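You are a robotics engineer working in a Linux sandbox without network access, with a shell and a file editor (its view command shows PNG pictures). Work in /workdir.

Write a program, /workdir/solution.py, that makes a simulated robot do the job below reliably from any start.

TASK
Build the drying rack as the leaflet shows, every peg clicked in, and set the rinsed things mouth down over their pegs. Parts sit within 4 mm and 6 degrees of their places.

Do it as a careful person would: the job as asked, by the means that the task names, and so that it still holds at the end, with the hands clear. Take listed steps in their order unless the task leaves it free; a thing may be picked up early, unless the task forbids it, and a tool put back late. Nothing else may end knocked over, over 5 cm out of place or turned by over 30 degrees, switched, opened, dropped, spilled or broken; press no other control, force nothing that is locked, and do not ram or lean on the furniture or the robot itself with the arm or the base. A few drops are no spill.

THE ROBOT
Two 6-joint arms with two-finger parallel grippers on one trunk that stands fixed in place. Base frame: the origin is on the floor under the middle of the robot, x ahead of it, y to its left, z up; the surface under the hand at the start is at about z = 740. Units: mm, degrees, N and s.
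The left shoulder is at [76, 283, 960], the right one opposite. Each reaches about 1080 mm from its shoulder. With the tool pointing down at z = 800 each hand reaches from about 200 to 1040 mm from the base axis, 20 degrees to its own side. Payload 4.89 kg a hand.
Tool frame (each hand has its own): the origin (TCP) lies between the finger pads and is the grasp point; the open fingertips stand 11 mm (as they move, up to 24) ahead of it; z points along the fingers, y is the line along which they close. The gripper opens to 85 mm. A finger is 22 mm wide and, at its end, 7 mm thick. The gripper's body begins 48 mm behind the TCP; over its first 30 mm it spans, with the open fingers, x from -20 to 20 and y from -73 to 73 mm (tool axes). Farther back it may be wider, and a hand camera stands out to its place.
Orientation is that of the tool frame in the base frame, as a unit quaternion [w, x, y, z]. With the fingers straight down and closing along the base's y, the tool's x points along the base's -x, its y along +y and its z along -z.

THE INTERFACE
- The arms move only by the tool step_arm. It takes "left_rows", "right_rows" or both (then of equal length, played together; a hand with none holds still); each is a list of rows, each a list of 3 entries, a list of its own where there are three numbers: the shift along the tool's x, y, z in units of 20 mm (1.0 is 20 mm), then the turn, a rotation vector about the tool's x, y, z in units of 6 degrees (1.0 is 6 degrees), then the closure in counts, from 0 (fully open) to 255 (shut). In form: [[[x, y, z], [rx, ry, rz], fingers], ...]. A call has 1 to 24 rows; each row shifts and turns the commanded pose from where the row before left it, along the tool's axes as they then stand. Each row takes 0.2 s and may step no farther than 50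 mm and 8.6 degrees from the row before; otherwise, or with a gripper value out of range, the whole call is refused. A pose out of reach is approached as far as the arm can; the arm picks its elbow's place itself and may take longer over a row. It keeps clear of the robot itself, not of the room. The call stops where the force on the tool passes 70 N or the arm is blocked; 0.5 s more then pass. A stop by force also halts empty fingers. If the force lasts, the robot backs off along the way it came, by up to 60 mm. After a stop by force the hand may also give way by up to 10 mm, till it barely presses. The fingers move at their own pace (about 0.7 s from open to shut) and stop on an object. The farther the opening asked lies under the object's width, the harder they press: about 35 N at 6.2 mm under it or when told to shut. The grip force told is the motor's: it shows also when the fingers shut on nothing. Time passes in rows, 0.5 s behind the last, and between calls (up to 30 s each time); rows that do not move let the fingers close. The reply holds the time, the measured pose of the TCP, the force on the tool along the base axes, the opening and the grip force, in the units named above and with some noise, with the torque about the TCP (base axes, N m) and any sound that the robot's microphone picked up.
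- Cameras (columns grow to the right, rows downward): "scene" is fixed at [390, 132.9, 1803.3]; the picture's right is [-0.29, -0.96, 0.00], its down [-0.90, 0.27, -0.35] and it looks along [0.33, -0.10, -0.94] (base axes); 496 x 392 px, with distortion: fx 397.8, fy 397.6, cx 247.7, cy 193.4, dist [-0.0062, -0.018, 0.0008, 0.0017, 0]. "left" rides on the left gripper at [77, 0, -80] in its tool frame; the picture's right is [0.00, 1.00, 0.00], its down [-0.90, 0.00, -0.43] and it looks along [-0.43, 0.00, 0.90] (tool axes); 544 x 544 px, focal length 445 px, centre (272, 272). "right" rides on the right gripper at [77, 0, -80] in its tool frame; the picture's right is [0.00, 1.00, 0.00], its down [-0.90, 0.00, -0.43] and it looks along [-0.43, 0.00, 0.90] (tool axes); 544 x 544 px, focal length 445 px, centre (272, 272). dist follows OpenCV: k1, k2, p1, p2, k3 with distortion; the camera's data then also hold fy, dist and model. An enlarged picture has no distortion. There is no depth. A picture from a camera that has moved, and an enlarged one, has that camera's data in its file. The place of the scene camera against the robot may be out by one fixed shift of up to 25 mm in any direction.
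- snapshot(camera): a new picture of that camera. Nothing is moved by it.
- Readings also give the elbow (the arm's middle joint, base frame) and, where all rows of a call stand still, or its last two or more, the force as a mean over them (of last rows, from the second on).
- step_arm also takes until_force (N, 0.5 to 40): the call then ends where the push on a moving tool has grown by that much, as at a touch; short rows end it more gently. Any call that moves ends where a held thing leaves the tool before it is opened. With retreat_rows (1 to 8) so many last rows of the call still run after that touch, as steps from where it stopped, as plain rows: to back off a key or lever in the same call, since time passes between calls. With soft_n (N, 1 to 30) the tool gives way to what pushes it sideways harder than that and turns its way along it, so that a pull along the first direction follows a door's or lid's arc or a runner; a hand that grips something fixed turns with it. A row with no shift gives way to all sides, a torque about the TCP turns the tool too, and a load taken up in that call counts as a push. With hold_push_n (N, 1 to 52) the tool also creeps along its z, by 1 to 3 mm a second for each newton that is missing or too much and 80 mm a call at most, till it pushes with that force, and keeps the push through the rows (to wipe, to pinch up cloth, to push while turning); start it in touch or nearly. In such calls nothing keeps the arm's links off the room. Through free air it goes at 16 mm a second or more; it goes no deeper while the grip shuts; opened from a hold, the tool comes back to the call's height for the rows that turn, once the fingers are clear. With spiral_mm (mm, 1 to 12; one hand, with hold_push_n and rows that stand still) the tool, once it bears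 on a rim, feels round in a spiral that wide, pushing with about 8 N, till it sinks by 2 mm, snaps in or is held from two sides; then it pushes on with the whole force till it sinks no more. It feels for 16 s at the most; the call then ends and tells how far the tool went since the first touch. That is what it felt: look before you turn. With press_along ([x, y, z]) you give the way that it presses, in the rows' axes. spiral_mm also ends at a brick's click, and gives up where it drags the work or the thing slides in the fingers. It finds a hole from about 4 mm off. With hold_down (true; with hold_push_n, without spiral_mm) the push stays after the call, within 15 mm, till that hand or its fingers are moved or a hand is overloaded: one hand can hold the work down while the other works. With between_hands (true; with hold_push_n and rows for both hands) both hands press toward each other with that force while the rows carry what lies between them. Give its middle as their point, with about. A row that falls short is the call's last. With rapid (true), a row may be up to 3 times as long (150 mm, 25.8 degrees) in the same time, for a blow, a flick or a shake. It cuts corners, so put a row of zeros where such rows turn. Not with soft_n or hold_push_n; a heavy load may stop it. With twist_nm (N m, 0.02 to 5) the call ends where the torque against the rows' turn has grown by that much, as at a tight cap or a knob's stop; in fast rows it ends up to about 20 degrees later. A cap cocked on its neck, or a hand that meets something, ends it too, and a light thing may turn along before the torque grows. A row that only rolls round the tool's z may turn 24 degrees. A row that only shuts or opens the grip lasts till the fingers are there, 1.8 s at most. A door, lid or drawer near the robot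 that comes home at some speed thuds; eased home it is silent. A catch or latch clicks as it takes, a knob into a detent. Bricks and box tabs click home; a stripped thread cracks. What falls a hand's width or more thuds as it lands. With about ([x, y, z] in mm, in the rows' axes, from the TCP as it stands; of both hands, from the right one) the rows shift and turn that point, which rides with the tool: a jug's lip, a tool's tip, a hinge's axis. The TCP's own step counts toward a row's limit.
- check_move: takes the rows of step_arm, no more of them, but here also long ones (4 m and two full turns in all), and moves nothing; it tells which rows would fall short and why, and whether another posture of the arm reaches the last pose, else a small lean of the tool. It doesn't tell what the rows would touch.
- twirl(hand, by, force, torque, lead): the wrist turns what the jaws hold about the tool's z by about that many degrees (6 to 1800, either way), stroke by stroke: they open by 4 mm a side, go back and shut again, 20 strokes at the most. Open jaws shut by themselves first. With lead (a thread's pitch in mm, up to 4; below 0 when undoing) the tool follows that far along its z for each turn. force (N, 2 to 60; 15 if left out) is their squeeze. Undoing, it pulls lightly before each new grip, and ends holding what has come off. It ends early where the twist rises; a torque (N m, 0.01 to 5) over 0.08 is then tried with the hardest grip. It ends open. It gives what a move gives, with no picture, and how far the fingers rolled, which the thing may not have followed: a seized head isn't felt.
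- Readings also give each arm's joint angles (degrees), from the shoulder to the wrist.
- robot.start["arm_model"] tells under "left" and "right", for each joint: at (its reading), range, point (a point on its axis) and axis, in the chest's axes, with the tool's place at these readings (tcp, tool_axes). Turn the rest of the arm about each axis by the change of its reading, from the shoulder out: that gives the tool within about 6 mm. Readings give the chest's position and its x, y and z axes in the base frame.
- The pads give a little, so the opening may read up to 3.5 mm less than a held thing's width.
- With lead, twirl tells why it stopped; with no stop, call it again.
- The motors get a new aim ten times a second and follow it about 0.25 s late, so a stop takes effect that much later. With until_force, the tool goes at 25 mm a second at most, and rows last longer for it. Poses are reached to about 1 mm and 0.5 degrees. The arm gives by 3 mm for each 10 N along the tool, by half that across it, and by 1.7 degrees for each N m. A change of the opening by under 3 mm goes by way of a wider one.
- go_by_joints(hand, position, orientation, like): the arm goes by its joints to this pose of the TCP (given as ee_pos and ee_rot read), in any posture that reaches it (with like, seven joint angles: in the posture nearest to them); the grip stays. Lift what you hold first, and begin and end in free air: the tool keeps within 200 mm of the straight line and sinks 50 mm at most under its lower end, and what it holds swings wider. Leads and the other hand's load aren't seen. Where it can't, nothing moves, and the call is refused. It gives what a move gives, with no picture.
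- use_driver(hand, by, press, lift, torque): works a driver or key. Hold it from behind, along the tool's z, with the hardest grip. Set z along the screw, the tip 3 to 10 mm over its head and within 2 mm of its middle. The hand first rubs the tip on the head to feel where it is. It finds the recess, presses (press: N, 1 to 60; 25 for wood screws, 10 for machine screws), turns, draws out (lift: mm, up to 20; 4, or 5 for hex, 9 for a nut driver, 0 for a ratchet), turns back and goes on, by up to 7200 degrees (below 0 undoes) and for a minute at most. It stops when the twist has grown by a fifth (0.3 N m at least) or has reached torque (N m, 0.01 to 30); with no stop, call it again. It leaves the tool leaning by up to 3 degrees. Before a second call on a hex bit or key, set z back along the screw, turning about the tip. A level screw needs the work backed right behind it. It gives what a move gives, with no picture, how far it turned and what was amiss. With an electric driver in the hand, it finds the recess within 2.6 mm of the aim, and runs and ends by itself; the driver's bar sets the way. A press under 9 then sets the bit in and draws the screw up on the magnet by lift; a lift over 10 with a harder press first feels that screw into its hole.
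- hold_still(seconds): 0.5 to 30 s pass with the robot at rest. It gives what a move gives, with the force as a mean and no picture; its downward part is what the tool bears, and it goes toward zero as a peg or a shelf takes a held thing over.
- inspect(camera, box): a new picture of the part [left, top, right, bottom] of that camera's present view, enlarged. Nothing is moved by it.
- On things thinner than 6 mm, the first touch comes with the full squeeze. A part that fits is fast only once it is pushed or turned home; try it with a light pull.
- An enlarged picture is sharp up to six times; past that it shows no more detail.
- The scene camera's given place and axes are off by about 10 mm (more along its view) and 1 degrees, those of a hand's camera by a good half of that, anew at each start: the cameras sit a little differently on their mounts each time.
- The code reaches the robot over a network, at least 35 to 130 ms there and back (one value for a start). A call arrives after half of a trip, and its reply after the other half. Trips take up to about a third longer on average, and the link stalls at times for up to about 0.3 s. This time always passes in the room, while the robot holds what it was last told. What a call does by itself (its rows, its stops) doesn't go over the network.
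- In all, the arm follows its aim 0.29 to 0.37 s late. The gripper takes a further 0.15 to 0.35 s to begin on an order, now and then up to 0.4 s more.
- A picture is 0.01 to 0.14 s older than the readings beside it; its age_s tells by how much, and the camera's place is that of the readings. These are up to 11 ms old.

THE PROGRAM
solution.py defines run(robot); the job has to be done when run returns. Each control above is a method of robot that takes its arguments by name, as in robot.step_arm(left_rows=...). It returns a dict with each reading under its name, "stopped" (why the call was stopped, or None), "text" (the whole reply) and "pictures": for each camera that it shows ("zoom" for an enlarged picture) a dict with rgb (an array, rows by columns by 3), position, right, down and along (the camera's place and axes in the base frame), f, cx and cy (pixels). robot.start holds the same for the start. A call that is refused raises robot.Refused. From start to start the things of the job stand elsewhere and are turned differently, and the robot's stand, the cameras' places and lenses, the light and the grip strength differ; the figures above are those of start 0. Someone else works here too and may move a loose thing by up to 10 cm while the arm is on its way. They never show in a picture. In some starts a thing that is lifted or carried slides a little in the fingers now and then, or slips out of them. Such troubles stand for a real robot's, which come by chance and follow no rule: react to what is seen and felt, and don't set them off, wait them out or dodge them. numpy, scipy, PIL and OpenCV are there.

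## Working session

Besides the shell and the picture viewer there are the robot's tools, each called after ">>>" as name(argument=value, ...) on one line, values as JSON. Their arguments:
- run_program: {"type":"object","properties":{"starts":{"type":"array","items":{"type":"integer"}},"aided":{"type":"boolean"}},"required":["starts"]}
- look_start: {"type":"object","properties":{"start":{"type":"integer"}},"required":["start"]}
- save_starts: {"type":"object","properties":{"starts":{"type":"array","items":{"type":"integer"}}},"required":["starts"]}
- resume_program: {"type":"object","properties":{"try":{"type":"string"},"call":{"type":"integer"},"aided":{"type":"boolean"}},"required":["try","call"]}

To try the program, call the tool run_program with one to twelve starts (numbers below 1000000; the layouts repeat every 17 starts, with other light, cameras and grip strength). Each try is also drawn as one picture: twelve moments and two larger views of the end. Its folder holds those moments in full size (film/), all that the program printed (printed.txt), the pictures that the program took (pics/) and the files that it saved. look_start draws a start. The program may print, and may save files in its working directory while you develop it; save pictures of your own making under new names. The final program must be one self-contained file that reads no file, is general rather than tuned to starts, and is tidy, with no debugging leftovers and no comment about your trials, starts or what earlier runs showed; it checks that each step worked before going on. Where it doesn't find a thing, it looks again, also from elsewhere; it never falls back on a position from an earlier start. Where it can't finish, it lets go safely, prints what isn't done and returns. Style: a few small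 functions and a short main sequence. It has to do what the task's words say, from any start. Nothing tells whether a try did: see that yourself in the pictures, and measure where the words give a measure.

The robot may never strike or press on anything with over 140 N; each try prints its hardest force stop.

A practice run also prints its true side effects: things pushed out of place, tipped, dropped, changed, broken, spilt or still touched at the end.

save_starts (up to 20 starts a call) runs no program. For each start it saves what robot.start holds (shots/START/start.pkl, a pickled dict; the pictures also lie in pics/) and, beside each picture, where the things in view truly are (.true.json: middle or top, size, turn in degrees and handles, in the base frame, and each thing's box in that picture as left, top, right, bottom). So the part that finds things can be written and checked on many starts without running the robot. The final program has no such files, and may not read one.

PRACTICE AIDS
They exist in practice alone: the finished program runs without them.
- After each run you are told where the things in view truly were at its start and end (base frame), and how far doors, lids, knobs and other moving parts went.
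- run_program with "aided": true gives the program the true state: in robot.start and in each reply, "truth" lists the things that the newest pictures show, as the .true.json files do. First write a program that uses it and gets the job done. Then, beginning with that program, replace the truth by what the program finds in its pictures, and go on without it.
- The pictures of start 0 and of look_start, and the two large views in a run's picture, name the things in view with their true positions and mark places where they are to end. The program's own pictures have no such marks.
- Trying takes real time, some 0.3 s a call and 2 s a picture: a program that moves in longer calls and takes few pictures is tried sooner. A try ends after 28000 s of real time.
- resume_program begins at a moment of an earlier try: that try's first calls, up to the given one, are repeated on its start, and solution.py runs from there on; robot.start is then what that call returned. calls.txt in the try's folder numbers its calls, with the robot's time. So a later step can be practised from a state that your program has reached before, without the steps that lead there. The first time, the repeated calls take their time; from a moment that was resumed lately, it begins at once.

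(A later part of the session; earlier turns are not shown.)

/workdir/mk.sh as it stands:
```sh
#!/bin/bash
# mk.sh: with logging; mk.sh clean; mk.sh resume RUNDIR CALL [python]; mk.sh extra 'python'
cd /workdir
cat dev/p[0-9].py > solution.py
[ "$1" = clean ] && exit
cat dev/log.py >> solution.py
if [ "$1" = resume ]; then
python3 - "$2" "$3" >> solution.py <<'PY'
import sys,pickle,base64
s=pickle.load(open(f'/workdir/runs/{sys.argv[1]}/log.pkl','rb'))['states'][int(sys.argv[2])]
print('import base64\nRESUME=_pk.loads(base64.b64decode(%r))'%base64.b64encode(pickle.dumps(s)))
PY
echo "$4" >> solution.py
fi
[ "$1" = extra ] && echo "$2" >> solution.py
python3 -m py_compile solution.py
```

```bash
cd /workdir; cat dev/p4.py
```

```text
# ---------------------------------------------------------------- the table as it is known

TALL_ROW, SHORT_ROW = [(TALL_PEG, hole) for hole in range(4)], [(SHORT_PEG, hole) for hole in range(4, 7)]
BOTTLES, COVERS = [(BOTTLE, hole) for hole in range(4)], [(CUP, 4), (FUNNEL, 5), (POT, 6)]
JOBS = TALL_ROW + SHORT_ROW + BOTTLES + COVERS
PEGS = (TALL_PEG, SHORT_PEG)
FOOT_OVER_DECK = {TALL_PEG: -8, SHORT_PEG: -8, BOTTLE: 4, CUP: 0, FUNNEL: 0, POT: 0}
PLAY_MM, PLAY_DEGREES = 4, 6
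MISFITS, NEARLY = (0.6, 0.7, 0.9), 3
WAY_IN = {TALL_PEG: 8, SHORT_PEG: 8, BOTTLE: 50, CUP: 24, FUNNEL: 24, POT: 24}


class Bench:
    """The arms, the fixtures with their poses, the loose things and the jobs (kind, hole) that are done."""

    def __init__(self, robot):
        self.arms = Arm(robot, "left"), Arm(robot, "right")
        self.deck, self.deck_home, self.fixtures, self.loose, self.done = None, None, {}, [], []

    def other(self, arm):
        return self.arms[arm is self.arms[0]]

    def nearest_arm(self, point):
        return self.arms[int(point[1] < -60)]

    def goal(self, job):
        kind, hole = job
        return chain(self.deck, (HOLES[hole] + (FOOT_OVER_DECK[kind] + kind.length / 2) * Z, np.eye(3)))

    def misfit(self, thing, job):
        """How much of the allowed play the thing uses up in the job's place."""
        return max(np.linalg.norm(thing.pose[0] - self.goal(job)[0]) / PLAY_MM, angle(thing.axis, Z) / PLAY_DEGREES)

    def open_jobs(self):
        return [job for job in JOBS if job not in self.done]

    def racked(self):
        return [Thing(job[0], self.goal(job)) for job in self.done]

    def missing(self, kind):
        """How many things of this kind are neither on the rack nor known to be loose."""
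        return sum(job[0] is kind for job in JOBS) - sum(thing.kind is kind for thing in self.loose + self.racked())

    def lacking(self):
        return [kind for kind in (*PEGS, FUNNEL, POT, BOTTLE, CUP) if self.missing(kind)]

    def on_rack(self, thing):
        return np.all(abs(place(inverse(self.deck), thing.pose[0])[:2]) < (135, 85))

    def known_points(self):
        """Points on the rims of the trays and all over the leaflet, the deck and the things."""
        rims = [place(pose, shape.edges[:3].T) for shape, pose in self.fixtures.items()]
        faces = [place(self.fixtures[LEAFLET], LEAFLET.skin), place(self.deck, DECK.skin)]
        return np.vstack(rims + [skin[::7] for skin in faces + [thing.skin for thing in self.loose + self.racked()]])

    def ground(self, *without):
        skins = [place(pose, shape.skin) for shape, pose in {**self.fixtures, DECK: self.deck}.items()]
        return Ground(skins + [thing.skin for thing in self.loose + self.racked() if thing not in without])

    def area(self, low, high, step):
        """A grid of points on the table, the trays and the deck, leaving out what the leaflet hides."""
        points = np.pad(grid(low, high, step), ((0, 0), (0, 1)))
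        points[:, 2] = self.ground(*self.loose).height(points).clip(max=DECK_TOP)
        across_leaflet, behind_leaflet, _ = place(inverse(self.fixtures[LEAFLET]), points).T
        return points[(abs(across_leaflet) > 210) | (behind_leaflet < 0)]

    def travel(self, arm, goal):
        arm.go(*plan_way(arm, self.ground(), goal), stride=25 if arm.held else 45)

    def park(self, arm):
        goal = np.array([430, 540 * arm.side, 1050.0]), DOWN
        if np.linalg.norm(arm.pose[0] - goal[0]) > 10:
            arm.gap = arm.gap if arm.held else OPEN
            rise = shifted(arm.pose, max(0, 930 - arm.pose[0][2]) * Z)
            arm.go(*plan_way(arm, self.ground(), goal) if self.fixtures else (rise, goal))

    def use(self, arm):
        """Makes way for this arm."""
        self.park(self.other(arm))
        return arm


def look_down(arm, x, y):
    """A picture from high up near this place, never from quite the same spot twice."""
    arm.gap = OPEN
    pose = np.array([x, y, 1060]) + RANDOM.uniform(-20, 20, 3) * [1, 1, 0], DOWN
    arm.move(pose, pose)
    return arm.look()


def sweep(bench, rows):
    """Pictures of the whole table, taken along rows at these distances ahead."""
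    views = []
    for arm, lanes in zip(bench.arms[::-1], ((-110, -270, -430, -590), (500, 330, 160, -10))):
        if bench.use(arm).pose[0][2] < 1030:
            bench.park(arm)
        views += [look_down(arm, x, y) for i, x in enumerate(rows) for y in lanes[::(-1) ** i]]
    return views


def locate_fixtures(bench, views):
    near_deck = grid(bench.deck[0] - 120, bench.deck[0] + 120, 8)
    bench.deck = locate(DECK, views, near_deck, yaw_of(bench.deck) + np.arange(-40, 41, 4), DECK_TOP)
    dark = dark_spots(views, grid((400, -600), (950, 600), 10))
    bar_tray = locate(BAR_TRAY, views, dark, range(0, 360, 5))
    plain_tray = locate(PLAIN_TRAY, views, dark[np.linalg.norm(dark - bar_tray[0][:2], axis=1) > 230], range(0, 180, 5))
    leaflet = locate(LEAFLET, views, grid((600, -500), (1050, 500), 12), range(-114, -65, 4))
    bench.fixtures = {BAR_TRAY: bar_tray, PLAIN_TRAY: plain_tray, LEAFLET: leaflet}


def close_views(bench, arm, point, radius=60):
    views = []
    for pose in plan_views(bench.use(arm), bench.ground(), point):
        arm.gap = OPEN
        bench.travel(arm, pose)
        views.append(arm.look(point, radius))
    return views


def identify(bench, kind, views, point, reach, *without):
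    """A thing of this kind, other than the known ones, that close pictures show within reach of the point, or None."""
    twins = [other.pose[0] for other in bench.loose + bench.racked() if other.kind is kind and other not in without]
    for found in find(kind, views, bench.area(point - reach, point + reach, 3), reach // 12, kind.tilts, 3):
        if found.rated(views) > 0.55 and all(np.linalg.norm(found.pose[0] - twin) > 10 for twin in twins):
            return right_way_round(found, views)
    return None


def examine(bench, thing):
    """Measures a loose thing from close up and returns the pictures. A thing that is not there is struck off."""
    views = close_views(bench, bench.nearest_arm(thing.pose[0]), thing.pose[0])
    found = identify(bench, thing.kind, views, thing.pose[0], 18, thing)
    if not found:
        bench.loose.remove(thing)
        raise Trouble(f"the {thing.kind.name} is not where it was seen")
    thing.pose = found.pose
    return views


def gather(bench, kind, views, area):
    """Notes the missing things of a kind that pictures from high up show; of glass, only those that stand."""
    job, count = bench.open_jobs()[0], bench.missing(kind) + len(bench.done) // 3
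    at_goal = [measure(kind, views, bench.goal(job))] if job[0] is kind else []
    tilts = kind.tilts if kind.colour else kind.tilts[:1]
    for found in at_goal + find(CUP_FROM_AFAR if kind is CUP else kind, views, area, count, tilts, 4):
        thing = Thing(kind, found.pose)
        known = bench.loose + [other for other in bench.racked() if kind in PEGS or other.kind not in PEGS]
        rating = found.rated([view for view in views if not any(other.covers(found.pose[0], view) for other in known)])
        if rating > 0.15 and bench.missing(kind):
            bench.loose.append(thing)
            if rating < 0.35 or not kind.colour and thing.axis[2] > -0.99:
                with suppress(Trouble):
                    examine(bench, thing)


def rummage(bench, point):
    """Looks closely round a point for whatever is missing."""
    views = close_views(bench, bench.nearest_arm(point), point, 85)
    for kind in bench.lacking():
        if found := identify(bench, kind, views, point, 42):
            bench.loose.append(found)


def search(bench, views):
    """Seeks the missing things in these pictures, then from close up where something strange shows and on the rack."""
    area = bench.area((250, -700), (1060, 620), 4)
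    for kind in bench.lacking():
        gather(bench, kind, views, area)
    on_rack = [(0.4, place(bench.deck, spot)) for spot in product((-82, 0, 82), (-36, 36), [20])]
    for _, point in sorted([*strange_spots(views, area, bench.known_points()), *on_rack], key=lambda hint: -hint[0]):
        if bench.lacking():
            with suppress(Trouble):
                rummage(bench, point)


def survey(bench):
    """Looks the table over and notes where everything is. What does not show is sought again from other places."""
    views = sweep(bench, (400, 570, 740))
    locate_fixtures(bench, views)
    bench.loose = []
    search(bench, views)
    if bench.lacking():
        search(bench, sweep(bench, (330, 490, 660, 820)))


# ---------------------------------------------------------------- the deck into the drip tray

CALIBRATION_VIEWS = ((250, -70, 30, 25, 70, -30), (300, -70, -15, 0, -70, -30), (250, -35, -15, -25, -70, 70),
                     (300, 35, -15, 25, -70, 70), (250, 70, -15, 25, 70, 70), (300, 70, 30, -25, 0, 70))


def sight_deck(arm):
    for x, y in ((540, 280), (540, 60), (420, 420), (700, 420), (700, 200), (420, -100), (640, -100)):
        if deck := spot_deck(look_down(arm, x, y)):
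            return deck
    raise Trouble("the deck does not show")


def walk_round_deck(arm, point):
    """Calibrates the arm's camera on the deck at this point, and returns the deck's pose."""
    views, arm.gap = [], OPEN
    for setting in CALIBRATION_VIEWS:
        pose = arm.viewpoint(point, *setting)
        if arm.posture(pose)[1] > 0 and not arm.move(pose, pose):
            views.append(arm.look())
    arm.go(shifted(arm.pose, (1040 - arm.pose[0][2]) * Z))
    return calibrate(arm, views)


def sight_drip_tray(arm):
    """The drip tray's pose, measured from above, or None if it does not show whole."""
    for x, y in ((500, -20), (420, -160), (620, -160), (440, 150)):
        found = spot_drip_tray(look_down(arm, x, y))
        for _ in range(2):
            found = found and spot_drip_tray(look_down(arm, *found[0][0][:2] + (-60, 40)))
            if found and found[1]:
                return found[0]
    return None


def fin_grip(arm, *decks):
    """Of the two ways to hold the deck by its fin, the one that suits the arm best at all these poses of the deck."""
    def ease(grip):
        postures = [arm.posture(chain(deck, grip)) for deck in decks]
        return min(margin - 0.01 * abs(wrist[3]) for wrist, margin, _ in postures)

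    return max((rolled((FIN + 6 * Z, DOWN), roll) for roll in (0, 180)), key=ease)


def carry_deck(arm, deck, goal):
    """Takes the deck by its fin and lowers it at the goal; a little to the side if it stands on the tray's rim."""
    grip = fin_grip(arm, deck, goal)
    grasp, seat, ends = chain(deck, grip), chain(goal, grip), ((-120, 0, 30), (120, 0, 30))
    arm.go(*[shifted(grasp, 170 * Z)] * 2)
    seen = spot_deck(arm.look(), deck[0][2])
    if not seen or gap_xy(seen[0], deck[0]) > 5:
        raise Trouble("the deck has been moved")
    arm.gap = 35
    arm.go(backed(grasp, 50))
    arm.go(backed(grasp, 8), until_force=10)
    arm.creep(grasp, ends, 0.7, until_force=6)
    close(arm, 8, 8)
    arm.go(shifted(grasp, 20 * Z), stride=8)
    arm.go(shifted(grasp, 100 * Z), shifted(seat, 100 * Z), shifted(seat, 30 * Z), stride=30)
    arm.creep(shifted(seat, 15 * Z), ends, 0.7, until_force=5)
    for aside in (0 * X, 2.5 * X, -2.5 * X, 2.5 * Y, -2.5 * Y):
        for height in (8, -4):
            arm.creep(shifted(seat, goal[1] @ aside + height * Z), ends, 0.7, until_force=5)
        if arm.pose[0][2] < seat[0][2] + 2.2:
            break
    let_go(arm, 35)


def seat_deck(bench):
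    left, right = bench.arms
    deck = walk_round_deck(bench.use(left), sight_deck(left)[0])
    bench.deck_home = bench.deck_home or deck
    tray = sight_drip_tray(left)
    if not tray:
        if gap_xy(deck[0], bench.deck_home[0]) > 30:
            carry_deck(left, deck, bench.deck_home)
        raise Trouble("the drip tray does not show whole")
    goal = rolled(shifted(tray, (DECK_TOP - TABLE) * Z), 0 if tray[1][:, 1] @ (X + Y) > 0 else 180)
    carry_deck(left, deck, goal)
    deck = walk_round_deck(bench.use(right), goal[0])
    if abs(deck[0][2] - DECK_TOP) > 1.4 or angle(deck[1][:, 2], Z) > 0.9 or gap_xy(deck[0], goal[0]) > 6:
        raise Trouble("the deck does not sit in the tray")
    bench.deck = np.append(deck[0][:2], DECK_TOP), aligned(deck[1], Z)


def follow_deck(bench, view):
    """Keeps the deck's pose up to date: the rack may creep as parts go in."""
    if len(match_slots(view, bench.deck)[0]) < 3:
        raise Trouble("the rack is not where it was")
    bench.deck = refine(DECK, [view], bench.deck, np.array([1, 1, 0, 0, 0, 0.4]), (0.9, 0.45, 0.25))


# ---------------------------------------------------------------- handling things

def close(arm, width, squeeze):
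    if abs(arm.fingers(max(0, width - squeeze)) - width) > 4.5 or not arm.grips:
        raise Trouble("the fingers did not close on the thing")


def let_go(arm, gap):
    arm.fingers(gap)
    arm.held = None
    arm.go(backed(arm.pose, 12), stride=6)
    arm.go(backed(arm.pose, HOVER - 12), stride=25)


def take(arm, thing, grip):
    """Closes in from the hover on a thing whose pose has the roll of this grip."""
    grasp = chain(thing.pose, grip.pose)
    arm.go(backed(grasp, 8), until_force=8)
    arm.creep(grasp, until_force=5)
    arm.held = Thing(thing.kind, (place(inverse(arm.pose), thing.pose[0]) * [1, 0, 1], grip.pose[1].T))
    close(arm, grip.width, thing.kind.squeeze)


def pick(bench, thing, stance, views):
    """Takes a last look at the thing from just above it, and grips it."""
    arm = bench.use(stance.arm)
    arm.gap = stance.gap
    bench.travel(arm, backed(stance.pose, HOVER))
    view = arm.look(thing.pose[0], 50)
    seen = measure(thing.kind, views + [view], chain(stance.pose, inverse(stance.grip.pose)))
    still_there = Thing(thing.kind, refine(thing.kind, [view], seen.pose, np.array([1, 1, 1, 0, 0, 0]), (0.9, 0.45)))
    bench.loose.remove(thing)
    if still_there.rated([view, view]) < 0.3:
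        raise Trouble(f"the {thing.kind.name} has been moved")
    take(arm, seen, stance.grip)
    return arm


def check_hold(arm, *watchers):
    """Sees that the thing is still in the hand and where it has slid to. One camera tells only how far it has sunk."""
    kind, pose = arm.held.kind, chain(arm.pose, arm.held.pose)
    views = [watcher.look(pose[0], 50) for watcher in (arm, *watchers)]
    views, spread = (views, (1, 0.7, 1, 2, 2, 0)) if watchers else (views * 2, (0, 0.7, 1, 1, 0, 0))
    starts = [shifted(pose, -slide * Z) for slide in (0, 3, 6)]
    fits = [Thing(kind, refine(kind, views, start, np.array(spread), (0.45, 0.25))) for start in starts]
    slips = [np.linalg.norm(fit.pose[0] - pose[0]) + angle(fit.axis, pose[1][:, 2]) / 2 for fit in fits]
    seen = fits[np.argmax([fit.rated(views) * (50 - slip) for fit, slip in zip(fits, slips)])]
    if not arm.grips:
        raise Trouble(f"the {kind.name} has slipped out of the hand")
    if seen.rated(views) > 0.15:
        arm.held.pose = chain(inverse(arm.pose), seen.pose if watchers else shifted(pose, (seen.pose[0] - pose[0]) * Z))


def hand_over(bench, giver, taker, grip):
    meeting, roll = plan_meeting(giver, taker, bench.ground(), grip)
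    bench.travel(giver, chain(meeting, inverse(giver.held.pose)))
    taker.gap = grip.width + 20
    bench.travel(taker, backed(chain(rolled(meeting, roll), grip.pose), HOVER))
    check_hold(giver, taker)
    take(taker, Thing(giver.held.kind, rolled(chain(giver.pose, giver.held.pose), roll)), grip)
    let_go(giver, giver.read("finger_gap") + 20)
    check_hold(taker, giver)
    bench.park(giver)


def put_down(bench, arm):
    """Leaves what the arm holds on a free patch of the table."""
    stance = plan_rest(arm, bench.ground())
    bench.travel(bench.use(arm), shifted(stance.pose, 25 * Z))
    arm.creep(shifted(stance.pose, -6 * Z), until_force=2.5)
    bench.loose.append(Thing(arm.held.kind, chain(arm.pose, arm.held.pose)))
    let_go(arm, stance.gap)


def hover_over_rack(bench, stance):
    bench.travel(bench.use(stance.arm), shifted(stance.pose, LIFT * Z))
    follow_deck(bench, stance.arm.look())


def press_peg(arm, seat):
    """Pushes the held peg down till it clicks, feeling round for the hole if it stands on the deck."""
    down = (-Z @ arm.pose[1]).tolist()
    for push in (16, 22, 26):
        search = {"spiral_mm": 3} if push == 22 and arm.pose[0][2] > seat[0][2] + 5 else {}
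        arm.stay(10, hold_push_n=push, press_along=down, **search)
        if "snap" in arm.reply["text"]:
            return
    if arm.pose[0][2] > seat[0][2] + 5:
        raise Trouble("the peg does not find its hole")


def lower_onto_peg(arm, seat):
    """Lowers the held thing gently till it stands."""
    for force in (3, 5):
        if arm.pose[0][2] > seat[0][2] + 1:
            arm.creep(shifted(seat, -2 * Z), arm.held.ends[:1], 1, until_force=force)
    if arm.pose[0][2] > seat[0][2] + 12:
        raise Trouble(f"the {arm.held.kind.name} does not go over its peg")


def seat_of(bench, arm, job):
    """The tool's pose at which the held thing is in the job's place."""
    held = chain(arm.pose, arm.held.pose)
    return chain((bench.goal(job)[0], aligned(held[1], Z)), inverse(arm.held.pose))


def bring_home(bench, arm, job, gap):
    """Brings the held thing down into its place and lets go. Returns it as it should stand."""
    if job[0] in PEGS:
        press_peg(arm, seat_of(bench, arm, job))
    else:
        lower_onto_peg(arm, seat_of(bench, arm, job))
    let_go(arm, gap)
    bench.loose.append(Thing(job[0], bench.goal(job)))
    return bench.loose[-1]


def set_on_rack(bench, stance, job):
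    arm, way_in = stance.arm, WAY_IN[job[0]]
    hover_over_rack(bench, stance)
    check_hold(arm)
    seat = seat_of(bench, arm, job)
    arm.go(shifted(seat, (way_in + 12) * Z), stride=25)
    arm.creep(shifted(seat, (way_in + 3) * Z), arm.held.ends[:1], 0.4, until_force=4)
    return bring_home(bench, arm, job, stance.gap)


def true_up(bench, thing, job, views):
    """Grips a thing that is nearly in its place, sets it straight and brings it home. A peg is not lifted for this."""
    ground = bench.ground(thing)
    stance = best(best_stance(arm, ground, thing.pose, SETTING[thing.kind]) for arm in bench.arms)
    if stance.worth == -np.inf:
        raise Trouble(f"there is no room to grip the {thing.kind.name}")
    hover_over_rack(bench, stance)
    arm = pick(bench, thing, stance, views)
    height = thing.pose[0][2] - bench.goal(job)[0][2] + (0 if thing.kind in PEGS else 2.5)
    arm.creep(shifted(seat_of(bench, arm, job), height * Z), arm.held.ends[1:], 0.4, until_force=6)
    return bring_home(bench, arm, job, stance.gap)


def verify(bench, thing, job):
    """Looks whether the thing sits in the job's place, trues it up if it is a little off, and ticks the job off."""
    for allowed in MISFITS:
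        arm = min(bench.arms, key=lambda arm: gap_xy(arm.pose[0], thing.pose[0]))
        views = close_views(bench, arm, thing.pose[0])
        with suppress(Trouble):
            follow_deck(bench, arm.look())
        thing.pose = right_way_round(measure(thing.kind, views, thing.pose), views).pose
        misfit = bench.misfit(thing, job) if thing.rated(views) > 0.3 else np.inf
        if misfit < allowed:
            bench.loose.remove(thing)
            bench.done.append(job)
            return
        if misfit > NEARLY or allowed == MISFITS[-1]:
            raise Trouble(f"the {thing.kind.name} does not sit in its place")
        thing = true_up(bench, thing, job, views)


def choose(bench, job):
    """The loose thing for a job: one at its place already, else one astray on the rack, else the most upright."""
    def merit(thing):
        at_goal = gap_xy(thing.pose[0], bench.goal(job)[0]) < 20
        return at_goal, bench.on_rack(thing), abs(thing.axis[2]) - thing.pose[0][0] / 1e4

    things = [thing for thing in bench.loose if thing.kind is job[0]]
    if not things:
        raise Trouble(f"no loose {job[0].name} shows")
    return max(things, key=merit)


def fetch(bench, job):
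    """Fetches a thing of the job's kind, turns it foot down and sets it in its place. Returns it."""
    for _ in range(3):
        thing = choose(bench, job)
        views = examine(bench, thing)
        if bench.misfit(thing, job) < NEARLY:
            return true_up(bench, thing, job, views)
        taking, setting = plan(bench.arms, bench.ground(thing), thing, bench.goal(job))
        arm = pick(bench, thing, taking, views)
        arm.go(shifted(arm.pose, 30 * Z), stride=10)
        if setting:
            if setting.arm is not arm:
                hand_over(bench, arm, setting.arm, setting.grip)
            return set_on_rack(bench, setting, job)
        put_down(bench, arm)
    raise Trouble(f"the {job[0].name} cannot be gripped so that it can be set")


def install(bench, job):
    """Does a job and checks it. One that is done already is checked again."""
    if job in bench.done:
        bench.done.remove(job)
        bench.loose.append(Thing(job[0], bench.goal(job)))
        verify(bench, bench.loose[-1], job)
    else:
        verify(bench, fetch(bench, job), job)


def free_hands(bench):
    """Puts down what is still held, and takes both hands out of the way."""
    keeper = next((arm for arm in bench.arms if arm.held and arm.grips), None)
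    for arm in bench.arms:
        if arm is not keeper:
            arm.held, together = None, np.linalg.norm(arm.pose[0] - bench.other(arm).pose[0]) < 200
            if arm.gap < OPEN and (together or arm.pose[1][2, 2] < 0):
                with suppress(Trouble):
                    let_go(arm, min(OPEN, arm.read("finger_gap") + 14))
    if keeper:
        put_down(bench, keeper)
    for arm in bench.arms:
        bench.park(arm)


def persist(bench, step, *arguments, tries=5):
    """Does a step. After a trouble it frees the hands, looks at the table anew and tries again."""
    for left in reversed(range(tries)):
        try:
            if left < tries - 1:
                free_hands(bench)
                if step is install:
                    survey(bench)
            return step(bench, *arguments)
        except Trouble as trouble:
            print(f"Trouble: {trouble}.")
            if not left:
                raise


def run(robot):
    bench = Bench(robot)
    try:
        persist(bench, seat_deck)
        persist(bench, survey)
        for job in TALL_ROW + SHORT_ROW + BOTTLES + SHORT_ROW + COVERS + BOTTLES + COVERS:
            persist(bench, install, job)
    except (Trouble, robot.Refused) as trouble:
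        missing = ["deck"] * (not bench.deck) + [kind.name for kind, _ in bench.open_jobs()]
        print(f"Gave up: {trouble}. Not done: {', '.join(missing)}.")
    with suppress(Trouble, robot.Refused):
        free_hands(bench)
```

```bash
cd /workdir; sed -n 352,362p dev/p1.py; sed -n 1,82p dev/p2.py; cat dev/log.py; cat dev/score.py; cat dev/q.sh
```

```text
        parts = [(view.pixels(place(deck, slots), nudged(view.stated, x[:6])) - pixels).ravel()
                 for view, slots, pixels in matches]
        return np.concatenate(parts + [x[:3] / 100, x[3:6] / 10, x[9:10]])

    fit = least_squares(misses, least_squares(misses, np.zeros(12)).x, loss="cauchy", f_scale=0.5)
    if np.median(abs(fit.fun)) > 0.6:
        raise Trouble("the pictures of the deck disagree")
    beside = [view.sample(view.rgb, place(deck, SLOTS - 25 * Y)) for view, deck in seen]
    white = np.median(unit(np.vstack(beside)), axis=0)
    arm.lens, arm.balance = fit.x[:6], arm.balance / white * white.mean()
    return nudged(seen[0][1], fit.x[6:])


# ---------------------------------------------------------------- shapes and how they are fitted to pictures

RANDOM = np.random.default_rng(0)
DOUBT = 0.15


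def circle(centre, radius, step=3.0):
    """Points on a level circle, each with the piece of the line that it stands for."""
    n = max(6, int(2 * np.pi * radius / step))
    out = np.array([[np.cos(a), np.sin(a), 0] for a in np.arange(n) * 2 * np.pi / n])
    return np.hstack([centre + radius * out, np.cross(Z, out) * 2 * np.pi * radius / n])


def stroke(a, b, step):
    """The same for a straight line."""
    a, b = np.array(a, float), np.array(b, float)
    n = max(1, round(np.linalg.norm(b - a) / step))
    return np.array([[*(a + (b - a) * (i + 0.5) / n), *((b - a) / n)] for i in range(n)])


def rectangle(centre, half_x, half_y, step=8.0):
    corners = np.add(centre, [(-half_x, -half_y, 0), (half_x, -half_y, 0), (half_x, half_y, 0), (-half_x, half_y, 0)])
    return np.vstack([stroke(a, b, step) for a, b in zip(corners, np.roll(corners, 1, axis=0))])


def grid(low, high, step):
    return np.mgrid[low[0]:high[0] + 0.01:step, low[1]:high[1] + 0.01:step].reshape(2, -1).T


def slab(centre, half_x, half_y):
    return np.pad(grid((-half_x, -half_y), (half_x, half_y), 1.0), ((0, 0), (0, 1))) + centre


def tray_skin(half_x, half_y, rim):
    points = slab(4 * Z, half_x, half_y)
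    points[(abs(points[:, 0]) > half_x - 4.5) | (abs(points[:, 1]) > half_y - 4.5), 2] = rim
    return points


class Shape:
    """A fixture: the edges that show in a picture, and points on its upper side."""

    colour = None

    def __init__(self, edges, skin):
        self.edges, self.skin = np.pad(np.vstack(edges), ((0, 0), (0, 1))).T.astype(np.float32), np.vstack(skin)

    def outline(self, eyes):
        """The edges as seen from each of these places, and the turn that brings them into the shape's own axes."""
        return self.edges[None], np.eye(3)


class Kind:
    """A round thing. Its profile of (height, radius) runs from the foot, the end that goes down onto the deck.

    Its own z runs from its middle to its head.
    rests: the tilts at which it stays put, the likeliest first; leans: those at which it may be propped up.
    plain: the length of its outline that shows in a close picture.
    colour: its hue and least saturation; None for clear things.
    rings: further lines round it; those of a hollow thing show through it.
    squeeze: how far under its width the fingers are told to close.
    """

    def __init__(self, name, profile, rests, plain, colour=None, leans=(), rings=(), squeeze=11, hollow=False):
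        self.name, self.rests, self.tilts, self.plain, self.colour = name, rests, rests + leans, plain, colour
        self.length, self.squeeze, self.hollow = profile[-1][0], squeeze, hollow
        self.profile = np.array(profile) - [self.length / 2, 0]
        self.rings = np.vstack([circle((s - self.length / 2) * Z, r, 2.5) for s, r in [*profile, *rings]])
        closed = [(-self.length / 2, 0), *self.profile, (self.length / 2, 0)]
        line = np.vstack([stroke(a, b, 1.2)[:, :2] for a, b in pairwise(closed)])
        self.skin = np.vstack([circle(s * Z, r, 1.2)[:, :3] for s, r in line])
        looks = [self.seen_from(turn(Y, tilt) @ Z * 280) for tilt in range(0, 181, 2)]
        most = max(map(len, looks))
        self.looks = np.float32([np.pad(look, ((0, most - len(look)), (0, 0))).T for look in looks])

    def radius(self, heights):
        return np.interp(heights, *self.profile.T, left=-1, right=-1)

    def blocks(self, points, sight, reach):
        """Whether the lines of sight through these points meet the thing within this range."""


# ================================================================ dev-only logging
import sys as _sys, pickle as _pk, time as _time, functools as _ft, traceback as _tb
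np.set_printoptions(precision=1, suppress=True, linewidth=220)
LOG = dict(k=0, n=0, t=0.0, depth=0, truth=[], f=open('log.txt', 'w'), states={}, views=[], tag='')
KN = {'tall peg': TALL_PEG, 'short peg': SHORT_PEG, 'yellow funnel': FUNNEL, 'lens pot': POT, 'measuring cup': CUP, 'rinsed bottle': BOTTLE}
KK = {k.name: k for k in KN.values()}
def L(*a):
    print(f"{LOG['n']:4d} {LOG['t']:5.0f}s " + ' ' * LOG['depth'] + ' '.join(str(x) for x in a), file=LOG['f'], flush=True)
class Spy:
    def __init__(s, robot):
        s._r, s.start, s.Refused = robot, robot.start, robot.Refused
        LOG['truth'] = robot.start.get('truth') or []
    def __getattr__(s, name):
        f = getattr(s._r, name)
        def call(**k):
            try:
                r = f(**k)
            except s.Refused as e:
                L('REFUSED', name, e); raise
            LOG['n'] += 1
            LOG['t'] = r.get('t', LOG['t'])
            if r.get('truth'): LOG['truth'] = r['truth']
            if name == 'step_arm':
                h = 'left' if 'left_rows' in k else 'right'
                o = {a: b for a, b in k.items() if 'rows' not in a and a != 'press_along'}
                extra = [l for l in r['text'].split('\n') if l and not l.startswith(('t:', 'left_', 'right_', 'chest', 'truth', 'left joints', 'right joints'))]
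                if r['stopped'] or 'hold_push_n' in o or any(w in r['text'] for w in ('heard', 'out of reach')):
                    L('  >', h, o, np.array(r[h + '_ee_pos']), 'F', np.array(r[h + '_ft_force']), 'gap', r[h + '_finger_gap'], '|', ' '.join(extra)[:330])
                elif VERBOSE:
                    L('  .', h, len(k[h + '_rows']), o, np.array(r[h + '_ee_pos']), 'F', np.array(r[h + '_ft_force']), 'gap', r[h + '_finger_gap'])
            return r
        return call
VERBOSE = True
def tr(kind, p):
    c = [t for t in LOG['truth'] if KN.get(t['name']) is kind]
    if not c: return 'no truth'
    t = min(c, key=lambda t: np.linalg.norm(np.array(t['centre']) - p))
    return f"err {p - np.array(t['centre'])} ttilt {t['tilt']}"
def tdeck(pose):
    c = [t for t in LOG['truth'] if t['name'] == 'peg deck']
    s = f"deck {pose[0]} yaw {yaw_of(pose):.1f} tilt {angle(pose[1][:, 2], Z):.1f}"
    return s + (f" | true {c[0]['centre']} {c[0]['yaw']} {c[0]['tilt']}" if c else '')
def th(t): return f"{t.kind.name} {t.pose[0]} tilt {angle(t.axis, Z):.0f} {tr(t.kind, t.pose[0])}"
def st(s):
    if not s or s.arm is None: return 'None'
    return f"{s.arm.name} w{s.worth:.0f} at {s.pose[0]} tilt {angle(s.pose[1][:, 2], -Z):.0f} gap {s.gap} cost {s.grip.cost:.0f}"
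def wrap(name, before=None, after=None):
    f = globals()[name]
    @_ft.wraps(f)
    def g(*a, **k):
        L(name, before(*a, **k) if before else ''); LOG['depth'] += 1; old = LOG['tag']; LOG['tag'] = name; t0 = _time.process_time()
        try:
            r = f(*a, **k)
        except Trouble as e:
            L('!!', name, e); raise
        finally:
            LOG['depth'] -= 1; LOG['tag'] = old
        if after: L(' =', after(r, *a, **k), f'cpu {_time.process_time() - t0:.1f}')
        return r
    globals()[name] = g
def held(arm): return f"{arm.name} held {arm.held.pose[0]} ax {arm.held.axis * 57.3} {th(Thing(arm.held.kind, chain(arm.pose, arm.held.pose)))} gap {arm.read('finger_gap')}"
def state(b):
    return dict(deck=b.deck, home=b.deck_home, fix=[b.fixtures.get(s) for s in (BAR_TRAY, PLAIN_TRAY, LEAFLET)], loose=[(t.kind.name, t.pose) for t in b.loose],
                done=[(k.name, h) for k, h in b.done], arms=[(a.gap, a.lens, a.balance) for a in b.arms], start={k: b.arms[0].robot.start[k] for k in ('chest position', 'arm_model')}, n=LOG['n'], k=LOG['k'])
def dump():
    _pk.dump(dict(states=LOG['states'], views=LOG['views']), open('log.pkl', 'wb'))
def keep(b, step, *a, **k):
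    LOG['k'] += step is install
    LOG['states'][LOG['n']] = state(b); dump()
    return f"{step.__name__} {a and (a[0][0].name, a[0][1])}"
_V = View.__init__
def _init(self, picture, arm):
    _V(self, picture, arm); self.n = LOG['n']
    LOG['views'].append(dict(n=LOG['n'], tag=LOG['tag'], hand=arm.name, lens=arm.lens, balance=arm.balance, truth=LOG['truth'], pose=arm.pose,
                             held=[a.held and (a.held.kind.name, a.held.pose, a.pose) for a in LOG['bench'].arms], pic={k: v for k, v in picture.items() if k != 'rgb'}))
View.__init__ = _init
_B = Bench.__init__
def _binit(self, robot):
    if RESUME: robot.start = {**RESUME['start'], **robot.start}
    _B(self, robot); LOG['bench'] = self
    if RESUME:
        s = RESUME; LOG['n'] = s['n']
        self.deck, self.deck_home = s['deck'], s['home']
        self.fixtures = {k: p for k, p in zip((BAR_TRAY, PLAIN_TRAY, LEAFLET), s['fix']) if p}
        self.loose = [Thing(KK[n], p) for n, p in s['loose']]; self.done = [(KK[n], h) for n, h in s['done']]
        for a, v in zip(self.arms, s['arms']): a.gap, a.lens, a.balance = v
Bench.__init__ = _binit
RESUME = None
ONLY = None
_persist = persist
def persist(bench, step, *a, **k):
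    if RESUME and (step is seat_deck and bench.deck or step is survey and bench.fixtures or step is install and LOG['k'] < RESUME.get('k', len(RESUME['done']) + 1)): return
    if ONLY and step is install and JOBS.index(a[0]) not in ONLY: return
    return _persist(bench, step, *a, **k)
wrap('persist', keep)
wrap('seat_deck'); wrap('free_hands')
wrap('calibrate', None, lambda r, arm, v: f"{arm.name} {len(v)} lens {np.round(arm.lens, 2).tolist()} {tdeck(r)}")
wrap('sight_drip_tray', None, lambda r, arm: f"{r and (r[0], round(yaw_of(r), 1))} {[(t['centre'], t['yaw']) for t in LOG['truth'] if t['name'] == 'drip tray']}")
wrap('carry_deck')
wrap('survey', None, lambda r, b: tdeck(b.deck) + ''.join(f"\n        {t.kind.name} {t.pose[0]} tilt {angle(t.axis, Z):.0f}" for t in b.loose) + ''.join(f"\n        fix {p[0]} {yaw_of(p):.0f}" for p in b.fixtures.values()))
wrap('examine', lambda b, t: f"{t.kind.name} {t.pose[0]}", lambda r, b, t: f"{th(t)} rated {t.rated(r):.2f}")
wrap('rummage', lambda b, p: p, lambda r, b, p: [k.name for k in b.lacking()])
wrap('plan', None, lambda r, *a: f"{st(r[0])} -> {st(r[1])}")
wrap('pick')
wrap('take', lambda arm, t, g: th(t), lambda r, arm, *a: held(arm))
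wrap('check_hold', None, lambda r, arm, *a: held(arm))
wrap('hand_over'); wrap('put_down'); wrap('set_on_rack'); wrap('press_peg', lambda arm, seat: f"seat {seat[0]}"); wrap('lower_onto_peg', lambda arm, seat: f"seat {seat[0]}"); wrap('true_up'); wrap('let_go')
wrap('follow_deck', None, lambda r, b, v: tdeck(b.deck))
wrap('verify', None, lambda r, b, t, job: th(Thing(job[0], b.goal(job))))
_misfit = Bench.misfit
def misfit(self, t, job):
    m = _misfit(self, t, job)
    if m < 10: L('   misfit', f'{m:.2f}', t.pose[0] - self.goal(job)[0], f'{angle(t.axis, Z):.1f}')
    return m
Bench.misfit = misfit
_rated = Thing.rated
def rated(self, views):
    r = _rated(self, views)
    if _sys._getframe(1).f_code.co_name in ('pick', 'check_hold', 'verify', 'identify') and (r > 0.25 or LOG['tag'] not in ('examine', 'rummage')) or _sys._getframe(1).f_code.co_name == 'gather' and r > 0.1: L('   rated', f"{r:.2f}", th(self))
    return r
Thing.rated = rated
_run = run
def run(robot):
    try:
        _run(Spy(robot))
    except BaseException:
        L(_tb.format_exc()); raise
    finally:
        L('END'); dump()
# ---- drop injection (practice only): DROPS = {kind name: probability}
DROPS = {}
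_rng = np.random.default_rng()
_step = Arm.step
def _dropstep(self, rows, **options):
    d = LOG.get('drop')
    if d is not None and self.held and not options and len(rows) > 1 and self.grips and not LOG['bench'].other(self).held:
        if d >= len(rows):
            LOG['drop'] = d - len(rows)
        else:
            LOG['drop'] = None
            wide = counts(min(OPEN, self.read('finger_gap') + 8))
            _step(self, (rows[:d] + [[r[0], r[1], wide] for r in rows[d:d + 3]] + [[[0, 0, 0], [0, 0, 0], wide]] * 2)[-24:] if d < 19 else rows[:d] + [[[0, 0, 0], [0, 0, 0], wide]])
            _step(self, [[[0, 0, 0], [0, 0, 0], wide]] * 3)
            _step(self, [[[0, 0, 0], [0, 0, 0], counts(self.gap)]])
            L('INJECTED DROP', self.held.kind.name, self.pose[0], 'grips', self.grips)
            raise Trouble('injected drop')
    return _step(self, rows, **options)
Arm.step = _dropstep
_persist2 = persist
def persist(bench, step, *a, **k):
    LOG['drop'] = None
    if step is install and a[0] not in bench.done and _rng.random() < DROPS.get(a[0][0].name, 0):
        LOG['drop'] = int(_rng.integers(0, 22 if a[0][0].name in ('tall peg', 'short peg', 'funnel') else 55))
    return _persist2(bench, step, *a, **k)
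"true offsets of the racked things, from the last truth of each in a logged, aided run"
import sys,glob,pickle,numpy as np
H={'tall peg':[(-90,44),(-30,44),(30,44),(90,44)],'rinsed bottle':[(-90,44),(-30,44),(30,44),(90,44)],'short peg':[(-80,-40),(0,-40),(80,-40)],'measuring cup':[(-80,-40)],'yellow funnel':[(0,-40)],'lens pot':[(80,-40)]}
ZZ={'tall peg':783,'rinsed bottle':804,'short peg':768,'measuring cup':781,'yellow funnel':788,'lens pot':778}
for d in sorted(glob.glob(f'/workdir/runs/{sys.argv[1]}*')):
    L=pickle.load(open(d+'/log.pkl','rb')); st=L['states'][max(L['states'])]
    if st['deck'] is None: print(d,'no deck'); continue
    yaw=np.degrees(np.arctan2(st['deck'][1][1,0],st['deck'][1][0,0])); res={}; deck=None
    for v in L['views']:
        deck=next((t for t in v['truth'] if t['name']=='peg deck'),deck)
        if deck is None: continue
        a=np.radians(yaw); R=np.array([[np.cos(a),-np.sin(a)],[np.sin(a),np.cos(a)]])
        for t in v['truth']:
            for i,h in enumerate(H.get(t['name'],[])):
                off=np.linalg.norm(np.array(t['centre'][:2])-deck['centre'][:2]-R@h)
                if off<20 and t['centre'][2]<ZZ[t['name']]+30: res[t['name'],i]=(off,t['centre'][2]-ZZ[t['name']],min(t['tilt'],180-t['tilt']))
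    print(d.split('/')[-1],len(res),' '.join(f"{k[0].split()[-1][:1].upper() if 'peg' not in k[0] else k[0][0]}{o:.1f}"+(f"z{z:.0f}" if abs(z)>.5 else '')+(f"/{t:.0f}°" if t>2 else '') for k,(o,z,t) in sorted(res.items(),key=lambda kv:(list(H).index(kv[0][0]),kv[0][1]))))
#!/bin/bash
# q.sh RUN FROM TO [all]: log lines between two call numbers
f=/workdir/runs/$1/log.txt
awk -v a=$2 -v b=$3 '($1+0==$1 && $2 ~ /s$/){n=$1} n>=a && n<=b' $f | { [ -n "$4" ] && cat || grep -v '^ *[0-9]* *[0-9]*s *\. '; } | sed 's/the commanded pose is now the measured one//; s/stopped in row/row/; s/the force on the tool changed by as much as was asked/touch/' | cut -c1-${W:-230}
```

```bash
cd /workdir; cp -r dev /tmp/dev_ctx7; ./mk.sh; awk 'length>120' dev/p[0-9].py | wc -l; tail -5 solution.py
```

```text
0
def persist(bench, step, *a, **k):
    LOG['drop'] = None
    if step is install and a[0] not in bench.done and _rng.random() < DROPS.get(a[0][0].name, 0):
        LOG['drop'] = int(_rng.integers(0, 22 if a[0][0].name in ('tall peg', 'short peg', 'funnel') else 55))
    return _persist2(bench, step, *a, **k)
```

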